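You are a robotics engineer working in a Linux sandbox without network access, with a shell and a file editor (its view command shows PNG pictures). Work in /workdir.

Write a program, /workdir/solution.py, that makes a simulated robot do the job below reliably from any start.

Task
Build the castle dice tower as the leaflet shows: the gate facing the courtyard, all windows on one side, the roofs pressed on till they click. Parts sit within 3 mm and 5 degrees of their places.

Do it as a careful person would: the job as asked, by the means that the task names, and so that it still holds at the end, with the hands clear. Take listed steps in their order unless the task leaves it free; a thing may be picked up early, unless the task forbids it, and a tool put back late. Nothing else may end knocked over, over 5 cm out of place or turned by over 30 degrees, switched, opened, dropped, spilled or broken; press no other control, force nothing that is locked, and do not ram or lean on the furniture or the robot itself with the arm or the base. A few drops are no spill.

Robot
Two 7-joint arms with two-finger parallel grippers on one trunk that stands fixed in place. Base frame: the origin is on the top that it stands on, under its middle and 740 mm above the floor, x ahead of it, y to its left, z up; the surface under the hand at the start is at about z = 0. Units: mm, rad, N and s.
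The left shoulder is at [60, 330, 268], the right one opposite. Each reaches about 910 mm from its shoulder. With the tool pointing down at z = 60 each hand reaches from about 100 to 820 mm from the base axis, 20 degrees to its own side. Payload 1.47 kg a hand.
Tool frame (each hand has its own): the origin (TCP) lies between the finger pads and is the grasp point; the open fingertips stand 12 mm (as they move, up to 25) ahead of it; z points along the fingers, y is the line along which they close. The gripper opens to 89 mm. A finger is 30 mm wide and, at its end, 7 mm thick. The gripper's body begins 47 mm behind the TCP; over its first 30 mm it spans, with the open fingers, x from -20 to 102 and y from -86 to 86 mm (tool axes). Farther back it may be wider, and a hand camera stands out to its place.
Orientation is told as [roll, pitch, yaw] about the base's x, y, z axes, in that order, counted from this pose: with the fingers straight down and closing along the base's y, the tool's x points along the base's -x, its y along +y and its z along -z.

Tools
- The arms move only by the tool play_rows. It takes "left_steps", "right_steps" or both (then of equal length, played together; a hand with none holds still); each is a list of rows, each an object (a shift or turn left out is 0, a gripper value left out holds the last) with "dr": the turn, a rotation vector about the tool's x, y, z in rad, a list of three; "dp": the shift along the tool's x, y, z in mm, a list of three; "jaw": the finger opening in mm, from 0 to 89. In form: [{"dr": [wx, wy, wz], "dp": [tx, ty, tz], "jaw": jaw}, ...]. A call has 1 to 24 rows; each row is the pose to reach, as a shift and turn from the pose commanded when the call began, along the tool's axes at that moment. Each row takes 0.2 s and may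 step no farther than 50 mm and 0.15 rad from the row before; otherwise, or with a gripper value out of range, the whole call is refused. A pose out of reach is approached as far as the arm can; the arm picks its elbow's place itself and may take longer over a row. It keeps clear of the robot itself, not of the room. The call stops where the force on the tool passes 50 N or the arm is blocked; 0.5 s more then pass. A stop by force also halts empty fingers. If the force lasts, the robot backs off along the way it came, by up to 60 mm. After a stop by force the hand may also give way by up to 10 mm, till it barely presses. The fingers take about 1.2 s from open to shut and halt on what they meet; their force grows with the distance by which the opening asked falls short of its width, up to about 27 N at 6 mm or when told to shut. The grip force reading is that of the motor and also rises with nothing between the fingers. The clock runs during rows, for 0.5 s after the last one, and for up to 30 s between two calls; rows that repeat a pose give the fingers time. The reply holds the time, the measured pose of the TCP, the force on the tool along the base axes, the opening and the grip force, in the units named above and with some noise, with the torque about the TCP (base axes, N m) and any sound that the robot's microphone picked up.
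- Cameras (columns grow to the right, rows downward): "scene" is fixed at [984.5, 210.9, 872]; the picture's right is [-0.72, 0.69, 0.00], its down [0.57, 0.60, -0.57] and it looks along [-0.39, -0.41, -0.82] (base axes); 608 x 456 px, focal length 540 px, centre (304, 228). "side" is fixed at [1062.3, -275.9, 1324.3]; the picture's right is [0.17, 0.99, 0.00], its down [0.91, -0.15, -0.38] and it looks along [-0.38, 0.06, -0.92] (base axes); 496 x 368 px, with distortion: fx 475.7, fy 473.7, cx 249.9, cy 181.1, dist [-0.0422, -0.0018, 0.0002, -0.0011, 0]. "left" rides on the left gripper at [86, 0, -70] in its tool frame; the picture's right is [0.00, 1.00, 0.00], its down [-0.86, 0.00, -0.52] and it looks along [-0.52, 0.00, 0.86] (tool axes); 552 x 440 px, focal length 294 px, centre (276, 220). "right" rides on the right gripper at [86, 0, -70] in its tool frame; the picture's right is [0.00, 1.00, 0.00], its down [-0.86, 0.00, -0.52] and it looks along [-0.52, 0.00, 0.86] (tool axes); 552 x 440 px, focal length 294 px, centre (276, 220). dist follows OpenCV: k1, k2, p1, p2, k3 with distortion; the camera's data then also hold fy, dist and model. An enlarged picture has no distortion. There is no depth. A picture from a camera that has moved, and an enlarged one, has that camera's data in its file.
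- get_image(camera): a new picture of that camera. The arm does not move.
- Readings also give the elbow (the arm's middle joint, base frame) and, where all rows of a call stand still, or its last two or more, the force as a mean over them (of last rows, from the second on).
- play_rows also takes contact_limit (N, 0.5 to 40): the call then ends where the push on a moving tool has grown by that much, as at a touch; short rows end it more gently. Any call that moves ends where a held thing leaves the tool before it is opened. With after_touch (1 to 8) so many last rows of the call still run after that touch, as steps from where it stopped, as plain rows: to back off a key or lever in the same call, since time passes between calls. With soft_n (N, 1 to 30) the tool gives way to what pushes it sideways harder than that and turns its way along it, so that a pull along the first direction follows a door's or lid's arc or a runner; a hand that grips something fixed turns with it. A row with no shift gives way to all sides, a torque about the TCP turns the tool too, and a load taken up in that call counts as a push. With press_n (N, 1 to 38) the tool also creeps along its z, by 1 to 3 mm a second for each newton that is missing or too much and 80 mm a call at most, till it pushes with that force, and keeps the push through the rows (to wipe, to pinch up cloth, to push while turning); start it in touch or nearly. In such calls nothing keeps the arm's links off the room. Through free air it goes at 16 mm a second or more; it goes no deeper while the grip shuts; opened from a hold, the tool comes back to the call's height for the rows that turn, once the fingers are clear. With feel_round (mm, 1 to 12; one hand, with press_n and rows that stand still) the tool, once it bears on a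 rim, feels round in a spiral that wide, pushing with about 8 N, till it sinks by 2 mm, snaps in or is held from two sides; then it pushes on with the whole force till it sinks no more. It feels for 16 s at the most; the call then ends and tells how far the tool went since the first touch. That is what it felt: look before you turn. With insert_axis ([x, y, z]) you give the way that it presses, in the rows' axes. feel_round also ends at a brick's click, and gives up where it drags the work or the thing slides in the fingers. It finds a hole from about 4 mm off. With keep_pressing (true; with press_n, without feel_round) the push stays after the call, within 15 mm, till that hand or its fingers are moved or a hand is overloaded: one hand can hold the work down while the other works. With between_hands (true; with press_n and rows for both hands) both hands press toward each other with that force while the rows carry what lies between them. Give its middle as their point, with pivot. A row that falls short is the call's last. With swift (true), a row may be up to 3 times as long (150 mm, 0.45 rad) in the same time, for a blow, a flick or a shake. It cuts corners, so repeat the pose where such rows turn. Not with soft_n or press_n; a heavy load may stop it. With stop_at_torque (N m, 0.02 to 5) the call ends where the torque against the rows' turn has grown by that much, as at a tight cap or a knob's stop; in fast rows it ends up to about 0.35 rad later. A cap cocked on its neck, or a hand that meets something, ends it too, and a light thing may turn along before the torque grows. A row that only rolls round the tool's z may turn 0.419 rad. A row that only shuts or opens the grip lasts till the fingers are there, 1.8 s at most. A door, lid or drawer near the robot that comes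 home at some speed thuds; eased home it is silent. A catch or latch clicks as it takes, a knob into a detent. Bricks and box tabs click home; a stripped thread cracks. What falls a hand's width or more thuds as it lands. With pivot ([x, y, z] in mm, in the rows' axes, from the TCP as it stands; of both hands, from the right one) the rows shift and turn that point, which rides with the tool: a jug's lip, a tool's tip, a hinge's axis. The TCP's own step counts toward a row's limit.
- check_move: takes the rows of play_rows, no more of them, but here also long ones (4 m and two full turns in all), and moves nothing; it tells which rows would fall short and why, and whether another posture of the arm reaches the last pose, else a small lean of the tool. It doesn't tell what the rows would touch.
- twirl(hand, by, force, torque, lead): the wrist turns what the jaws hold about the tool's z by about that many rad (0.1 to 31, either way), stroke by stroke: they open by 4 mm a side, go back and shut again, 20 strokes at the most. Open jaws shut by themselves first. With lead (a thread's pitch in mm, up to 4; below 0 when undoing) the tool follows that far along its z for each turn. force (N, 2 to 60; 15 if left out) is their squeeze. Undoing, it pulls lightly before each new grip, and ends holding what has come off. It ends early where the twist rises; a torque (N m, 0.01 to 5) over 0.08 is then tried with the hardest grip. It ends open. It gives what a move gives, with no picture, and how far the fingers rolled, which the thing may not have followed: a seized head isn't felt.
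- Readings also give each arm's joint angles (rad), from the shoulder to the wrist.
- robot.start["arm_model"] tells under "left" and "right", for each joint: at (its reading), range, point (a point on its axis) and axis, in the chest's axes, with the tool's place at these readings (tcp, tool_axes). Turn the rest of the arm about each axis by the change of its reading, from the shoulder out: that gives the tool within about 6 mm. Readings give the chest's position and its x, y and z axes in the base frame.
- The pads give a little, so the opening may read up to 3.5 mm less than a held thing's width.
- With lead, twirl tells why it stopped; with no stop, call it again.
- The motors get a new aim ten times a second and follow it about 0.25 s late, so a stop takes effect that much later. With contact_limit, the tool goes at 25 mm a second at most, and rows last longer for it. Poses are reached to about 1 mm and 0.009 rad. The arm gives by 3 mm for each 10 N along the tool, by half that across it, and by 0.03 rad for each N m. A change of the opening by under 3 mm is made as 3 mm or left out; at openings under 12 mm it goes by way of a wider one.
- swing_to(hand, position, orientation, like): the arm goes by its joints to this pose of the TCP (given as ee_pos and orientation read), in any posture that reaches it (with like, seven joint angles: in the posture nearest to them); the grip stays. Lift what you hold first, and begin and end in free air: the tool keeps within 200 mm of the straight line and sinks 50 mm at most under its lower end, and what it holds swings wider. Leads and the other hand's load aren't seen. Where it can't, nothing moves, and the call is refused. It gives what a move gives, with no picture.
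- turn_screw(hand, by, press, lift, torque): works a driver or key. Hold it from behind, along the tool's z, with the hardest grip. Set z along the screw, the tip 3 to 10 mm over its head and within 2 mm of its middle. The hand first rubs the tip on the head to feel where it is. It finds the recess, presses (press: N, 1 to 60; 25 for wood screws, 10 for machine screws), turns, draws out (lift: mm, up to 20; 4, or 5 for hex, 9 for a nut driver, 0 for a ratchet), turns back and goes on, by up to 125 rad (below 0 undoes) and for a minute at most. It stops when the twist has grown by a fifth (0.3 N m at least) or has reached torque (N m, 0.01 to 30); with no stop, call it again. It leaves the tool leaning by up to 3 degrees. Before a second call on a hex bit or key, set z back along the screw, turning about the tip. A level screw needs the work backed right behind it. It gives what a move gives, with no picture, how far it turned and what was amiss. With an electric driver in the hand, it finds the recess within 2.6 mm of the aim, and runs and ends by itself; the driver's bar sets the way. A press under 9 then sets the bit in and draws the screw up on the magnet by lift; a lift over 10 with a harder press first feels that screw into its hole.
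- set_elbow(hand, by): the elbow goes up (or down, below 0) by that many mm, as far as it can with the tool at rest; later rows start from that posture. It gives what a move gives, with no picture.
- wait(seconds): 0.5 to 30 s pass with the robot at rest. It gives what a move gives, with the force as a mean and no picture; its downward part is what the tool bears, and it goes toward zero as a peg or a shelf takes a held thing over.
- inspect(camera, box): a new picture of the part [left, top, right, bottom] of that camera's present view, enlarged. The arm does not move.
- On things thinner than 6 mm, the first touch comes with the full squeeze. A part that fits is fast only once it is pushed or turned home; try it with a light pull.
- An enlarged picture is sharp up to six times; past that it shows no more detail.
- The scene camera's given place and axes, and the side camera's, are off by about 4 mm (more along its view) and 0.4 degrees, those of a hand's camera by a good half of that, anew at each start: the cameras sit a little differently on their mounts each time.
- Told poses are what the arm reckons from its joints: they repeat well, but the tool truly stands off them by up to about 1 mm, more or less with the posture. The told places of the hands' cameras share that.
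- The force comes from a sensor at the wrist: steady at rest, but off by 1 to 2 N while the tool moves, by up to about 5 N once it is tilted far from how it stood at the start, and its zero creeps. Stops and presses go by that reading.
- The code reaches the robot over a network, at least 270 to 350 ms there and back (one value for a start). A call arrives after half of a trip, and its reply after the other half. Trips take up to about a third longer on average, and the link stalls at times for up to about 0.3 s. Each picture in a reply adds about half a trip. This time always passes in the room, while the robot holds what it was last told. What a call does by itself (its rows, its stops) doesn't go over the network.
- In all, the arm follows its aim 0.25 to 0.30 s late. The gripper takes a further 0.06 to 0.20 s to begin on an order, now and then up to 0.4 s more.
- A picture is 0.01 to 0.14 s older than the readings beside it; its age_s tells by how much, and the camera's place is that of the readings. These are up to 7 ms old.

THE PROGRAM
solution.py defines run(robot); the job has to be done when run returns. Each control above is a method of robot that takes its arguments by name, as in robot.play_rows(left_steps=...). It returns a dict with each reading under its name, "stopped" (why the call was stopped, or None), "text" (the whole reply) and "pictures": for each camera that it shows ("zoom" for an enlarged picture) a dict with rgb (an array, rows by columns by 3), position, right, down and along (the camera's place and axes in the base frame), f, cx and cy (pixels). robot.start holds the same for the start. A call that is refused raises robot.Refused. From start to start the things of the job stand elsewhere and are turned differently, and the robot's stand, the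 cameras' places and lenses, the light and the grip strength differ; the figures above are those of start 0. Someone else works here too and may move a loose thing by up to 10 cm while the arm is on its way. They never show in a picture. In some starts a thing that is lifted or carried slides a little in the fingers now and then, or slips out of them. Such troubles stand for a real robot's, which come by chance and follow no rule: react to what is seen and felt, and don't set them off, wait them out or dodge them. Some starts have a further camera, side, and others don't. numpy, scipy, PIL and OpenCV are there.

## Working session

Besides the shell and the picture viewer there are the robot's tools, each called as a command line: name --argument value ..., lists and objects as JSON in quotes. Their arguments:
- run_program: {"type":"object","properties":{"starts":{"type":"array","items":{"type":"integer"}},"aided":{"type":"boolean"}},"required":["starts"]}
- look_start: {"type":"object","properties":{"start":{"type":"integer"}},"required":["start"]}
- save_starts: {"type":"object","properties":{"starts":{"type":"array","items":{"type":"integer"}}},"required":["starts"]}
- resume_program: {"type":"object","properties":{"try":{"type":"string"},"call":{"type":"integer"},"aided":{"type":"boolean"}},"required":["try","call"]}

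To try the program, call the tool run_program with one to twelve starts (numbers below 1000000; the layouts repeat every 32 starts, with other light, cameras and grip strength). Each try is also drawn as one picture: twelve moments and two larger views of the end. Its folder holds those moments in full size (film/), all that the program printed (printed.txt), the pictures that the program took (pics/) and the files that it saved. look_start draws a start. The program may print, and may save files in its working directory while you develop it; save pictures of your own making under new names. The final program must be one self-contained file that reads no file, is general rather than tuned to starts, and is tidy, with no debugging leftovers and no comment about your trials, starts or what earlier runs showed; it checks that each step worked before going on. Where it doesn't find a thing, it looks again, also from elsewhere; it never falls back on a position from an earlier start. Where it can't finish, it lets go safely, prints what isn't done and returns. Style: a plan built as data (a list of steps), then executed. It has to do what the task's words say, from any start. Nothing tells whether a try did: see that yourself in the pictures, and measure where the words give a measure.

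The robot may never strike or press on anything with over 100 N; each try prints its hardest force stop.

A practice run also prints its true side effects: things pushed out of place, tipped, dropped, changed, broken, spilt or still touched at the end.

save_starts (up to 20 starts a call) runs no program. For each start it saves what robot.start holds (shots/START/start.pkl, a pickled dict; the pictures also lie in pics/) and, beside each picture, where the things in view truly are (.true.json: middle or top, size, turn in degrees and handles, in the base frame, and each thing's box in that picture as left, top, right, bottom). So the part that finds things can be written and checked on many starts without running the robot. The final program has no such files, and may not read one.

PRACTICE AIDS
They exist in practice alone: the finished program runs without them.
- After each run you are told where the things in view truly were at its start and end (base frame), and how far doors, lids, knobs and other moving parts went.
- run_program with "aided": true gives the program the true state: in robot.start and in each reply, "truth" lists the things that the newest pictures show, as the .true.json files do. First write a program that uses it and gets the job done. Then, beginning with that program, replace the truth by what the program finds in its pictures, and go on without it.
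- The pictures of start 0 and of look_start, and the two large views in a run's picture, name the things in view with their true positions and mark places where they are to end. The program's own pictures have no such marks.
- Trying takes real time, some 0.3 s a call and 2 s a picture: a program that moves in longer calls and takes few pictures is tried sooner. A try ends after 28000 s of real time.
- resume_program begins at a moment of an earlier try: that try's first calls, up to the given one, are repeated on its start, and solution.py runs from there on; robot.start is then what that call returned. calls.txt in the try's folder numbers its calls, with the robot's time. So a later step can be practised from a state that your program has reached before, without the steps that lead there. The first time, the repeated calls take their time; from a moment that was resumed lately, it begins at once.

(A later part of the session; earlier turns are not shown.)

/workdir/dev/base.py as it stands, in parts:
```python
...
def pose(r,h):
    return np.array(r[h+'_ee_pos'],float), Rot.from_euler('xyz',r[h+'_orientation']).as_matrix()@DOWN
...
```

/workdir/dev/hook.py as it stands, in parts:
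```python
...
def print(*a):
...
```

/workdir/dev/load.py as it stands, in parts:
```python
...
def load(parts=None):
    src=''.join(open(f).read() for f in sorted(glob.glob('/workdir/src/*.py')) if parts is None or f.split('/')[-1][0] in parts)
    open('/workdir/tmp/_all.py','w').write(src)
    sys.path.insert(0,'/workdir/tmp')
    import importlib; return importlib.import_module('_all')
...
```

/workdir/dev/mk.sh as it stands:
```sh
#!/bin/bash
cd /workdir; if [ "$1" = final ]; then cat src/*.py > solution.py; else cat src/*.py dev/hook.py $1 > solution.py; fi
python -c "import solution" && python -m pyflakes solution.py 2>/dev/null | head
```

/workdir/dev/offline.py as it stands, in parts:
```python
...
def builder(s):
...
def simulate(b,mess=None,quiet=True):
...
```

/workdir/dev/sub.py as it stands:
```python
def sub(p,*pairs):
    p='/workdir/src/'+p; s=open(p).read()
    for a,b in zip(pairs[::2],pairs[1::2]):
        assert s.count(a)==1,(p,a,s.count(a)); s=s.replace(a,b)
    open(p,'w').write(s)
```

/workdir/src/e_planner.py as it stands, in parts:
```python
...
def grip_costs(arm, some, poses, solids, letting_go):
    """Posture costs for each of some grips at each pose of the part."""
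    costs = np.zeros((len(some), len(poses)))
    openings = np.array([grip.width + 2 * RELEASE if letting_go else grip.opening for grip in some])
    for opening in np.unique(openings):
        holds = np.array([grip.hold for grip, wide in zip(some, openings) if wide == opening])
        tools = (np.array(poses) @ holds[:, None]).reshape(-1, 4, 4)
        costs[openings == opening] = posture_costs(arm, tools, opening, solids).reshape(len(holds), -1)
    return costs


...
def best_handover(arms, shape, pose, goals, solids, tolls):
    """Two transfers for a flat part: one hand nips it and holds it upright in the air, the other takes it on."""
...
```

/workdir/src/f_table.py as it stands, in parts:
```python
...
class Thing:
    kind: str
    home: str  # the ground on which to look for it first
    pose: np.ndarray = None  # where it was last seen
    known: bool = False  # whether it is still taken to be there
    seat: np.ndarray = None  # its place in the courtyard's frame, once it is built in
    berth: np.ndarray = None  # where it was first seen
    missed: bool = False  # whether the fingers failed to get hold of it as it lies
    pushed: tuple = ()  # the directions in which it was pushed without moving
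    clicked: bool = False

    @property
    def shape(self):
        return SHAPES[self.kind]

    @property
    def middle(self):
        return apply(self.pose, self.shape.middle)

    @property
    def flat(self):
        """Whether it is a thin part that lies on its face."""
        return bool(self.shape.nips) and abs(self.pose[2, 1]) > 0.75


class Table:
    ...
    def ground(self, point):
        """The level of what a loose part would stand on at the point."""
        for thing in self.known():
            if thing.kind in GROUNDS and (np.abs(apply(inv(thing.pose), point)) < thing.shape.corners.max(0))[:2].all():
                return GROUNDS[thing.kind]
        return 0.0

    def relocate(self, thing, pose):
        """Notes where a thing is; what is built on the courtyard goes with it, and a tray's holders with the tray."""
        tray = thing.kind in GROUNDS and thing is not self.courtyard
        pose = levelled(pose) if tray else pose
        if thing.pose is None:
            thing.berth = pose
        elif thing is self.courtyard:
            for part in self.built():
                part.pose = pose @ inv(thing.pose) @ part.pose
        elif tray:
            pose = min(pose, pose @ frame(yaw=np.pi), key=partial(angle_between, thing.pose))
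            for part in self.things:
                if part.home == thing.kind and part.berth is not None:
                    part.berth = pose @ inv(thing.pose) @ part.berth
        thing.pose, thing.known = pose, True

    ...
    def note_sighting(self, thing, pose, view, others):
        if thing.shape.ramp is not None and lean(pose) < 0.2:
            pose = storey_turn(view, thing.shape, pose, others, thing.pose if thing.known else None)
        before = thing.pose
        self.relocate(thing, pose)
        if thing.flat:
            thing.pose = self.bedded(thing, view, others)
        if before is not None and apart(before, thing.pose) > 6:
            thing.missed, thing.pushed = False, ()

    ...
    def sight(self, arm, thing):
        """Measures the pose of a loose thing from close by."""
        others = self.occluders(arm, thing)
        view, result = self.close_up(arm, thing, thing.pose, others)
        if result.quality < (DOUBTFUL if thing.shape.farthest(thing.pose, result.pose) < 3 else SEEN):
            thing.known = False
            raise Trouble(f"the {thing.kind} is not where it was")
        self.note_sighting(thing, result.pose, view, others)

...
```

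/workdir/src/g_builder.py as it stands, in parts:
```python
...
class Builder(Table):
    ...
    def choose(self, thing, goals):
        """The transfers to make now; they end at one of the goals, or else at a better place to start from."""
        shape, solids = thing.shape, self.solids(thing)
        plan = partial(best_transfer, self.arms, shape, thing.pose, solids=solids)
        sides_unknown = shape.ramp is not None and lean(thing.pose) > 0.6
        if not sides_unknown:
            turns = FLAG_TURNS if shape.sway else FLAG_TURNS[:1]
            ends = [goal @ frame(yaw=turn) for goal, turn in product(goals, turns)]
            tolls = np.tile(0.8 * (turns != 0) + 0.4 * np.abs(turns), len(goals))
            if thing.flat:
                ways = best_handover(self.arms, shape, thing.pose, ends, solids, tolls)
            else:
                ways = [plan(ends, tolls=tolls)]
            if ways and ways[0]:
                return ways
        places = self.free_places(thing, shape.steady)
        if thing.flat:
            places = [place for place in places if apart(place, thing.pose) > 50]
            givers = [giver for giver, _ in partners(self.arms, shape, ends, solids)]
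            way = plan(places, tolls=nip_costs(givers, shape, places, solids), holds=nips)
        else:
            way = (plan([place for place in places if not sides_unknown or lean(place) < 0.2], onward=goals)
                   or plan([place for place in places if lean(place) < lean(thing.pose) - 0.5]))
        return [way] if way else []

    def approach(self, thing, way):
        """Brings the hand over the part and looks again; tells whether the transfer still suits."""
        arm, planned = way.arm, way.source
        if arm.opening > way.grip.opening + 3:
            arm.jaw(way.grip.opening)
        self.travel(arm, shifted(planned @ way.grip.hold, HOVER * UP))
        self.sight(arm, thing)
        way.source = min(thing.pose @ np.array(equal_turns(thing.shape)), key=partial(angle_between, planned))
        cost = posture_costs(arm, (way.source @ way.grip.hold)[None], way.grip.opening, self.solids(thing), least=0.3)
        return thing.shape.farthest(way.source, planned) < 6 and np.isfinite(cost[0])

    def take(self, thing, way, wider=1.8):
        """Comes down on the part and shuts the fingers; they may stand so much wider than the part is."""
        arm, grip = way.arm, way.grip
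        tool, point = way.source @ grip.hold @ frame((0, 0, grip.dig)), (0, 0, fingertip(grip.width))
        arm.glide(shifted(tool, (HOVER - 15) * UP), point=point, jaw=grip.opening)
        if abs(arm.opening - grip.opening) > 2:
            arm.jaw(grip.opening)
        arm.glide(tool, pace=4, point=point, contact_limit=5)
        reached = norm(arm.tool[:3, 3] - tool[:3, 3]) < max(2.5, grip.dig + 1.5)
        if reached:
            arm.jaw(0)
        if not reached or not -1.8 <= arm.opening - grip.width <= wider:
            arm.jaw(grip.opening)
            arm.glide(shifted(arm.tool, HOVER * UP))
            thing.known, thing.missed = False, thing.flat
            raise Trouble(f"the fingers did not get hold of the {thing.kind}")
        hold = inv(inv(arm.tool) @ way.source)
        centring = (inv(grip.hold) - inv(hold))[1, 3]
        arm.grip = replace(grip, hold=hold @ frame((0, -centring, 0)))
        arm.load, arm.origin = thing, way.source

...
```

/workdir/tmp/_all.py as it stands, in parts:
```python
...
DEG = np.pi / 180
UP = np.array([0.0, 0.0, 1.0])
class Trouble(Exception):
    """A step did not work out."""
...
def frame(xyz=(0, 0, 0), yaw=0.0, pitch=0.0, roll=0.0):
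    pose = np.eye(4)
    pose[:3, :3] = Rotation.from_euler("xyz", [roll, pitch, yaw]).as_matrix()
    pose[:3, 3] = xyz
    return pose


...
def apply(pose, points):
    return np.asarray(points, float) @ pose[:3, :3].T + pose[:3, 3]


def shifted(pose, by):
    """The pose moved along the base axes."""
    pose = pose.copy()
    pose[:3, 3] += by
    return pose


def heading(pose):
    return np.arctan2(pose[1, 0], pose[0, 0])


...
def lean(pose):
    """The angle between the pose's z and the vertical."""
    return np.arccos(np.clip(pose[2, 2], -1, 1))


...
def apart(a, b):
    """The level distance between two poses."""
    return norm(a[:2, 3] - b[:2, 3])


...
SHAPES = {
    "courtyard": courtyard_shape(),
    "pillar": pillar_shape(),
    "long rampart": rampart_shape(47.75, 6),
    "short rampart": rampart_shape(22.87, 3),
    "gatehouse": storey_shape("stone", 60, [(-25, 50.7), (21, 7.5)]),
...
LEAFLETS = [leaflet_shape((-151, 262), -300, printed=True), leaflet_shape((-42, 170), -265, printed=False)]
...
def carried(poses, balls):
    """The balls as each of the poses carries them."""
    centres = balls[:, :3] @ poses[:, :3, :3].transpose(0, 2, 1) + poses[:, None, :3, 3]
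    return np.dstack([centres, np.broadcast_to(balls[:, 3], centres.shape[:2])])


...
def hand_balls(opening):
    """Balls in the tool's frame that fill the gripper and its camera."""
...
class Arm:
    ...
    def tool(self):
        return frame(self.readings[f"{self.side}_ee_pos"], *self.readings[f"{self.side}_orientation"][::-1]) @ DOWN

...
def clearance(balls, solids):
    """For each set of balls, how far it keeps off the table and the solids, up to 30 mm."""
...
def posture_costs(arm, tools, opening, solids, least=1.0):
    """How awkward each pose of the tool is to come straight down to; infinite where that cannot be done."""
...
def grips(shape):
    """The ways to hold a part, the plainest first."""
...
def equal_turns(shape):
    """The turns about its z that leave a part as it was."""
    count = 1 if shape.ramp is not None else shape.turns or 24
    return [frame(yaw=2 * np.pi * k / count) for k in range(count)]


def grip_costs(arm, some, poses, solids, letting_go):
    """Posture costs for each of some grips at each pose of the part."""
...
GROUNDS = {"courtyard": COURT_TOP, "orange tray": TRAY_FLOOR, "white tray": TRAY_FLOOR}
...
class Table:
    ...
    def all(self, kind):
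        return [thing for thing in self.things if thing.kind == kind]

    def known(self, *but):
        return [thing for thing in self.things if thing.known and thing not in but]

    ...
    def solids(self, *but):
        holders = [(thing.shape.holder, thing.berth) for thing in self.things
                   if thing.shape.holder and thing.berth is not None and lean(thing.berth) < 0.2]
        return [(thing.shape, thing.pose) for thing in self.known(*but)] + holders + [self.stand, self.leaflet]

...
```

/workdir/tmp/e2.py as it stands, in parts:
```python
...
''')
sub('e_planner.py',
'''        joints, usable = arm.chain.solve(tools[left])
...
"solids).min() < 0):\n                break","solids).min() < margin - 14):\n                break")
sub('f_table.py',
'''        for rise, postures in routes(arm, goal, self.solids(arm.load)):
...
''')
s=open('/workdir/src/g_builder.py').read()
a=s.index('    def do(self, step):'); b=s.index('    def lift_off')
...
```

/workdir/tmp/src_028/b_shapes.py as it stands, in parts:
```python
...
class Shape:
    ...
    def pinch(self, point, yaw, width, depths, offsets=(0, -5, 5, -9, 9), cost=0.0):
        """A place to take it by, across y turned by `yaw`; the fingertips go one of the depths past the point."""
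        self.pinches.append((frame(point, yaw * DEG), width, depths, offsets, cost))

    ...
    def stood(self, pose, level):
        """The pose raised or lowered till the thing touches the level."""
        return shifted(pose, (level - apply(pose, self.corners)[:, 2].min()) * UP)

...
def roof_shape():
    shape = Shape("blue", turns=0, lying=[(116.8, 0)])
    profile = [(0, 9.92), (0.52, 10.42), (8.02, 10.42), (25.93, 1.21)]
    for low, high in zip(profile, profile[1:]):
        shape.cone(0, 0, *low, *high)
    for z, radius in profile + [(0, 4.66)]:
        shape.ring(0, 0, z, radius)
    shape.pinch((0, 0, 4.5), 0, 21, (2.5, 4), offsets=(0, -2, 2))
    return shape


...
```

```bash
cd /workdir && cat > tmp/z1.py <<'E'
import sys; sys.path.insert(0,'/workdir/dev')
from load import *; from views import *
import collections
M=load(); globals().update({k:v for k,v in vars(M).items() if not k.startswith('__')})
np.set_printoptions(precision=1,suppress=True,linewidth=200)
D=collections.defaultdict(list)
for f in sorted(glob.glob('/workdir/runs/02[3-9]_*/log.pkl')):
    for e in pickle.load(open(f,'rb')):
        for x in e['fits']:
            if x[0]=='note' and x[1] not in GROUNDS and x[2][2,3]<40:
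                z=apply(x[2],SHAPES[x[1]].corners)[:,2].min()
                k=x[1].split()[-1]+('' if lean(x[2])<.2 else ' lying')
                D[k,'sight' if e['who']=='sight' else 'far'].append(z)
for k in sorted(D): print(k,len(D[k]),np.percentile(D[k],[0,2,10,50,90,98,100]))
E
python tmp/z1.py
```

```text
('crown', 'far') 43 [1.8 2.2 2.7 3.2 3.5 3.7 3.7]
('crown', 'sight') 29 [2.2 2.2 2.5 3.  3.4 3.5 3.5]
('gatehouse', 'far') 46 [3.3 3.5 3.7 3.9 4.3 4.4 4.5]
('gatehouse', 'sight') 47 [2.3 2.4 3.1 3.5 3.7 3.9 3.9]
('pennant', 'far') 79 [0.  2.2 3.8 4.  4.1 4.2 4.5]
('pennant', 'sight') 29 [ 4.   4.   4.   4.4 37.8 39.4 39.5]
('pennant lying', 'far') 9 [-1.5 -1.5 -1.4  3.8  5.6  5.9  5.9]
('pennant lying', 'sight') 2 [4.2 4.3 4.7 7.  9.3 9.8 9.9]
('pillar', 'far') 74 [2.9 3.  3.3 3.8 4.1 4.3 4.4]
('pillar', 'sight') 58 [3.  3.  3.1 3.5 4.  4.3 4.4]
('pillar lying', 'far') 14 [-0.6 -0.5  0.3  3.9  4.1 10.1 12.2]
('pillar lying', 'sight') 10 [0.6 0.8 1.6 3.  3.7 4.1 4.2]
('rampart', 'far') 123 [ 1.   2.9  3.3  3.9  4.4  4.8 12.5]
('rampart', 'sight') 106 [1.5 2.4 3.3 3.7 4.3 4.8 9.6]
('rampart lying', 'far') 77 [-0.3  1.   1.5  3.4  4.6  7.9  9.2]
('rampart lying', 'sight') 47 [-0.5 -0.5 -0.3  2.8  5.   8.9  9.6]
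('roof', 'far') 113 [1.1 2.4 3.  3.7 4.3 4.7 4.9]
('roof', 'sight') 62 [1.9 2.5 3.  3.6 4.2 4.3 4.4]
('roof lying', 'far') 70 [2.  2.3 2.6 3.6 4.6 4.8 5.2]
('roof lying', 'sight') 49 [-1.8 -1.8  2.1  3.3  3.9  4.2  4.5]
('storey', 'far') 84 [3.3 3.5 3.9 4.4 5.  5.5 5.5]
('storey', 'sight') 63 [1.9 2.1 2.7 3.5 3.8 3.8 3.9]
('storey lying', 'far') 14 [1.5 1.6 1.7 4.3 5.3 5.4 5.5]
('storey lying', 'sight') 1 [2. 2. 2. 2. 2. 2. 2.]
```

```bash
cd /workdir && cat > tmp/r2.py <<'E'
import sys; sys.path.insert(0,'/workdir/dev')
from offline import *
run='029_start14'; snaps=pickle.load(open(f'/workdir/runs/{run}/snaps.pkl','rb')); snap=snaps[max(k for k in snaps if k<=309)]
b=builder(14); t0=[t for t in b.all('roof') if t.pose[0,3]<200][0].pose
for t,d in zip(b.things,snap['things']): vars(t).update(d)
b.leaflet=LEAFLETS[snap['leaflet'][0]],snap['leaflet'][1]
for t in b.known(): print(t.kind,t.pose[:3,3],round(heading(t.pose)/DEG),round(lean(t.pose)/DEG))
t=[t for t in b.all('roof') if t.pose[0,3]<200][0]
for p in (t.pose,t0,shifted(t.pose,UP)):
  src=p@np.array(equal_turns(t.shape))
  for g in grips(t.shape)[:4]:
    tools=src@g.hold
    print(p[:3,3],g.opening,[ (n,round(clearance(carried(tools,hand_balls(g.opening)),[so]).max(),1)) for n,so in enumerate(b.solids(t)) if clearance(carried(tools,hand_balls(g.opening)),[so]).max()<1.5],[np.isfinite(posture_costs(a,tools,g.opening,b.solids(t))).sum() for a in b.arms])
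E
OMP_NUM_THREADS=1 python tmp/r2.py
```

```text
courtyard [444.88 -90.55  -0.13] 51 0
orange tray [ 650.23 -225.65    0.  ] 45 0
purple storey [ 404.06 -140.51  103.39] 51 0
beige storey [ 404.5  -140.12   62.06] 51 0
gatehouse [ 404.08 -139.12    7.78] 51 0
crown [ 402.15 -142.8   147.23] -40 0
white tray [252.31 176.99   0.  ] 45 0
long rampart [352.26 212.03   3.41] 135 0
long rampart [313.62 172.86   4.27] 135 0
short rampart [267.87 296.28   3.92] 135 0
roof [ 399.31 -111.44  182.43] -84 0
roof [184.74 213.95   2.99] 0 0
roof [439.98 105.79  12.92] 150 117
roof [301.77  97.54   3.67] 0 0
pillar [217.99  84.31   3.4 ] 45 1
pillar [257.25  45.73   3.81] 45 0
red pennant [176.75 126.73   3.97] 135 3
yellow pennant [130.31 172.57   3.94] 135 2
[184.74 213.95   2.99] 33 [] [np.int64(0), np.int64(0)]
[184.74 213.95   2.99] 33 [] [np.int64(0), np.int64(0)]
[184.74 213.95   2.99] 33 [] [np.int64(0), np.int64(0)]
[184.74 213.95   2.99] 33 [] [np.int64(0), np.int64(0)]
[186.   214.     4.04] 33 [] [np.int64(0), np.int64(0)]
[186.   214.     4.04] 33 [] [np.int64(0), np.int64(0)]
[186.   214.     4.04] 33 [] [np.int64(0), np.int64(0)]
[186.   214.     4.04] 33 [] [np.int64(0), np.int64(0)]
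[184.74 213.95   3.99] 33 [] [np.int64(0), np.int64(0)]
[184.74 213.95   3.99] 33 [] [np.int64(0), np.int64(0)]
[184.74 213.95   3.99] 33 [] [np.int64(0), np.int64(0)]
[184.74 213.95   3.99] 33 [] [np.int64(0), np.int64(0)]
```

```bash
cd /workdir && cat >> tmp/r2.py <<'E'
print('leaflet',snap['leaflet'][0],b.leaflet[1][:3,3],heading(b.leaflet[1])/DEG,'offline',LEAF[14][0][:3,3],heading(LEAF[14][0])/DEG)
src=t.pose@np.array(equal_turns(t.shape))
def count(solids): return [np.isfinite(grip_costs(a,grips(t.shape)[:60],src,solids,False)).sum() for a in b.arms]
S=b.solids(t); print(count(S),count([]))
for n in range(len(S)):
    c=count(S[:n]+S[n+1:])
    if sum(c): print(n,S[n][1][:3,3],c)
print(count(S[:-1]+[(LEAFLETS[0],LEAF[14][0])]))
E
OMP_NUM_THREADS=1 python tmp/r2.py | tail -6; grep -h "   leaflet" runs/*_start14/dev.txt runs/*_start46/dev.txt;  sed -n '/^def leaflet_shape/,/^def stand/p' src/b_shapes.py
```

```text
[184.74 213.95   3.99] 33 [] [np.int64(0), np.int64(0)]
[184.74 213.95   3.99] 33 [] [np.int64(0), np.int64(0)]
leaflet 0 [ 293.56 -165.69    0.  ] 35.286478897565416 offline [ 297.16 -163.67    0.  ] 36.27577433164964
[np.int64(0), np.int64(0)] [np.int64(0), np.int64(154)]
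6 [252.31 176.99   0.  ] [np.int64(0), np.int64(154)]
[np.int64(0), np.int64(0)]
   leaflet 0 [ 293.55 -165.7     0.  ] h35.3 l0.0
   leaflet 0 [ 293.56 -165.69    0.  ] h35.3 l0.0
   leaflet 0 [ 279.4  -147.01    0.  ] h35.3 l0.0
   leaflet 0 [ 279.4  -147.01    0.  ] h35.3 l0.0
   leaflet 0 [ 282.4  -147.01    0.  ] h37.0 l0.0
def leaflet_shape(ridge, back, printed):
    """A tent whose front rises from the y axis to the ridge (x, z), and whose back comes down at x = `back`."""
    def front(across, up):
        return np.array([(v * ridge[0], u, v * ridge[1]) for u, v in product(across, np.divide(up, norm(ridge)))])

    shape, across, length = Shape(), np.linspace(-200, 200, 9), norm(ridge)
    shape.solids.append(np.r_[front((-211, 211), (0, length)), [(back, u, 0) for u in (-211, 211)]])
    paper = np.r_[front(across, np.linspace(100, length - 12, 4)), front(across[:5], (8, 45)), front(across[5:], (5,))]
    shape.marks = [
        ("paper", 1.0, paper),
        ("paper", -0.5, front((-223, 223), np.linspace(20, length - 12, 6))),
        ("dark", 0.7, front((70, 100, 155, 185), (20, 73))) if printed else ("mat", -0.2, paper),
        ("mat", 0.7, np.array([(10, u, 0) for u in across])),
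    ]
    return shape


def headroom_shape():
    """The room that anything on the table may take up."""
    shape = Shape()
    shape.block(200, 900, -900, 900, 0, 265)
    return shape


def stand_shape():
```

View /workdir/runs/029_start14/film.png

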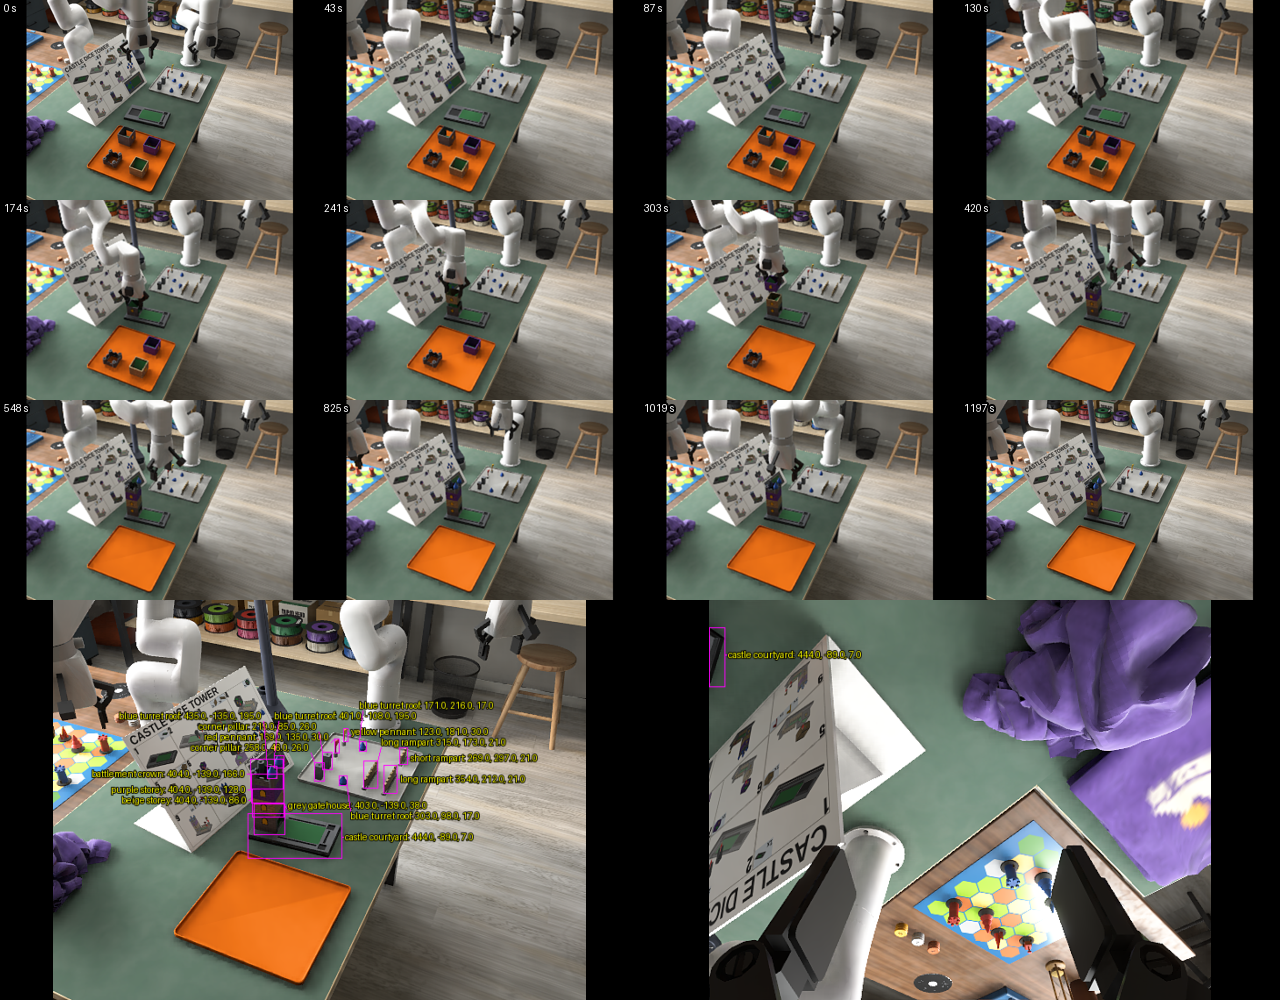

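```bash
cd /workdir && cat > tmp/e.py <<'E'
import sys; sys.path.insert(0,'/workdir/dev')
from sub import sub
sub('b_shapes.py','''    shape.pinch((0, 0, 4.5), 0, 21, (2.5, 4), offsets=(0, -2, 2))
''','''    shape.pinch((0, 0, 4.5), 0, 21, (2.5, 4), offsets=(0, -2, 2))
    shape.pinch((0, 0, 4.5), 0, 21, (2.5,), offsets=(-7, 7), cost=0.5)
''')
sub('e_planner.py','''        costs[openings == opening] = posture_costs(arm, tools, opening, solids).reshape(len(holds), -1)
''','''        batches = [posture_costs(arm, batch, opening, solids) for batch in np.array_split(tools, len(tools) // 4000 + 1)]
        costs[openings == opening] = np.concatenate(batches).reshape(len(holds), -1)
''')
sub('f_table.py','''    def relocate(self, thing, pose):''','''    def afloat(self, shape, pose):
        """A measured pose, raised if it lies a little in the ground."""
        return max(pose, shape.stood(pose, self.ground(apply(pose, shape.middle))), key=lambda pose: pose[2, 3])

    def relocate(self, thing, pose):''',
'''            thing.known = False
            raise Trouble(f"the {thing.kind} is not where it was")''','''            thing.known, thing.missed = False, thing.fallen
            raise Trouble(f"the {thing.kind} is not where it was")''',
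'''    @property
    def flat(self):''','''    @property
    def fallen(self):
        """Whether it is a part with corners that no longer stands."""
        return bool(self.shape.turns) and lean(self.pose) > 0.2

    @property
    def flat(self):''',
'whether the fingers failed to get hold of it as it lies','whether camera or fingers failed at it as it lies',
'''        before = thing.pose
''','''        before = np.inf if thing.pose is None else thing.middle
''',
'''        if before is not None and apart(before, thing.pose) > 6:''','''        if norm((thing.middle - before)[:2]) > 10:''')
sub('g_builder.py','''        plan = partial(best_transfer, self.arms, shape, thing.pose, solids=solids)
''','''        pose = self.afloat(shape, thing.pose)
        plan = partial(best_transfer, self.arms, shape, pose, solids=solids)
''',
'shape.ramp is not None and lean(thing.pose) > 0.6','shape.ramp is not None and lean(pose) > 0.6',
'best_handover(self.arms, shape, thing.pose, ends','best_handover(self.arms, shape, pose, ends',
'if apart(place, thing.pose) > 50]','if apart(place, pose) > 50]',
'lean(place) < lean(thing.pose) - 0.5','lean(place) < lean(pose) - 0.5',
'''        cost = posture_costs(arm, (way.source @ way.grip.hold)[None], way.grip.opening, self.solids(thing), least=0.3)
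''','''        tool = self.afloat(thing.shape, way.source) @ way.grip.hold
        cost = posture_costs(arm, tool[None], way.grip.opening, self.solids(thing), least=0.3)
''',
'False, thing.flat','False, thing.fallen')
E
python tmp/e.py && dev/mk.sh && cat > tmp/n1.py <<'E'
import sys; sys.path.insert(0,'/workdir/dev')
from offline import *
import warnings; warnings.simplefilter('ignore')
seed=int(sys.argv[1])
for s in map(int,sys.argv[2:]):
    rng=np.random.default_rng(seed*100+s); b=builder(s)
    for t in b.things:
        if t.kind in GROUNDS: n=frame((*rng.uniform(-2,2,2),0))
        else: n=frame((*rng.uniform(-1.5,1.5,2),rng.uniform(-2,0.5)))
        t.pose=n@t.pose; t.berth=t.pose
    b.leaflet=b.leaflet[0],frame((*rng.uniform(-18,18,2),0))@b.leaflet[1]@frame(yaw=rng.uniform(-2,2)*DEG)
    out=[o for o in simulate(b) if not (o.startswith('turn') and '!' not in o and 'unr' not in o)]
    print(s,' | '.join(out),flush=True)
E
(OMP_NUM_THREADS=1 timeout 560 python tmp/n1.py 1 1 14 19 25 28 0 2 3 4 5 6 7 8 9 10 11 > tmp/n1a.txt 2>&1 &) ; OMP_NUM_THREADS=1 timeout 560 python tmp/n1.py 1 12 13 15 16 17 18 20 21 22 23 24 26 27 29 30 31 > tmp/n1b.txt 2>&1; sleep 10; cat tmp/n1a.txt tmp/n1b.txt | cut -c1-230
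```

```text
1 roof r c1.5 t8>8 (2s) | yello r c2.7 t23>23 (1s)
14 yello r c2.2 t15>15 (1s)
19 roof r c1.6 t8>7 (2s) | yello l c2.3 t30>30 (0s)
25 roof r c1.5 t8>7 (2s) | yello r c2.3 t23>22 (1s)
28 roof r c1.6 t8>8 (2s) | yello r c2.5 t15>15 (1s)
0 
2 
3 
4 short RELAY l c0.3 t0>0 / r c0.3 t0>0 (1s)
5 
6 
7 
8 
9 
12 
13 
15 
16 
17 short RELAY l c0.3 t0>0 / r c0.3 t0>0 (1s)
18 short RELAY l c0.3 t0>0 / r c0.3 t0>0 (1s)
20 
21 
22 
23 
24 short RELAY l c0.3 t0>0 / r c0.3 t0>0 (1s)
26 short l c2.8 t30>30 (0s)
27 
29 short RELAY l c0.3 t0>0 / r c0.3 t0>0 (1s)
30 roof RELAY l c0.7 t0>0 / r c0.6 t0>0 (4s)
31 roof r c1.7 t8>8 (1s)
```

```bash
cd /workdir && cat tmp/n1a.txt | tail -2; dev/mk.sh; cp -r src tmp/src_030
```

```text
9 
10 
```

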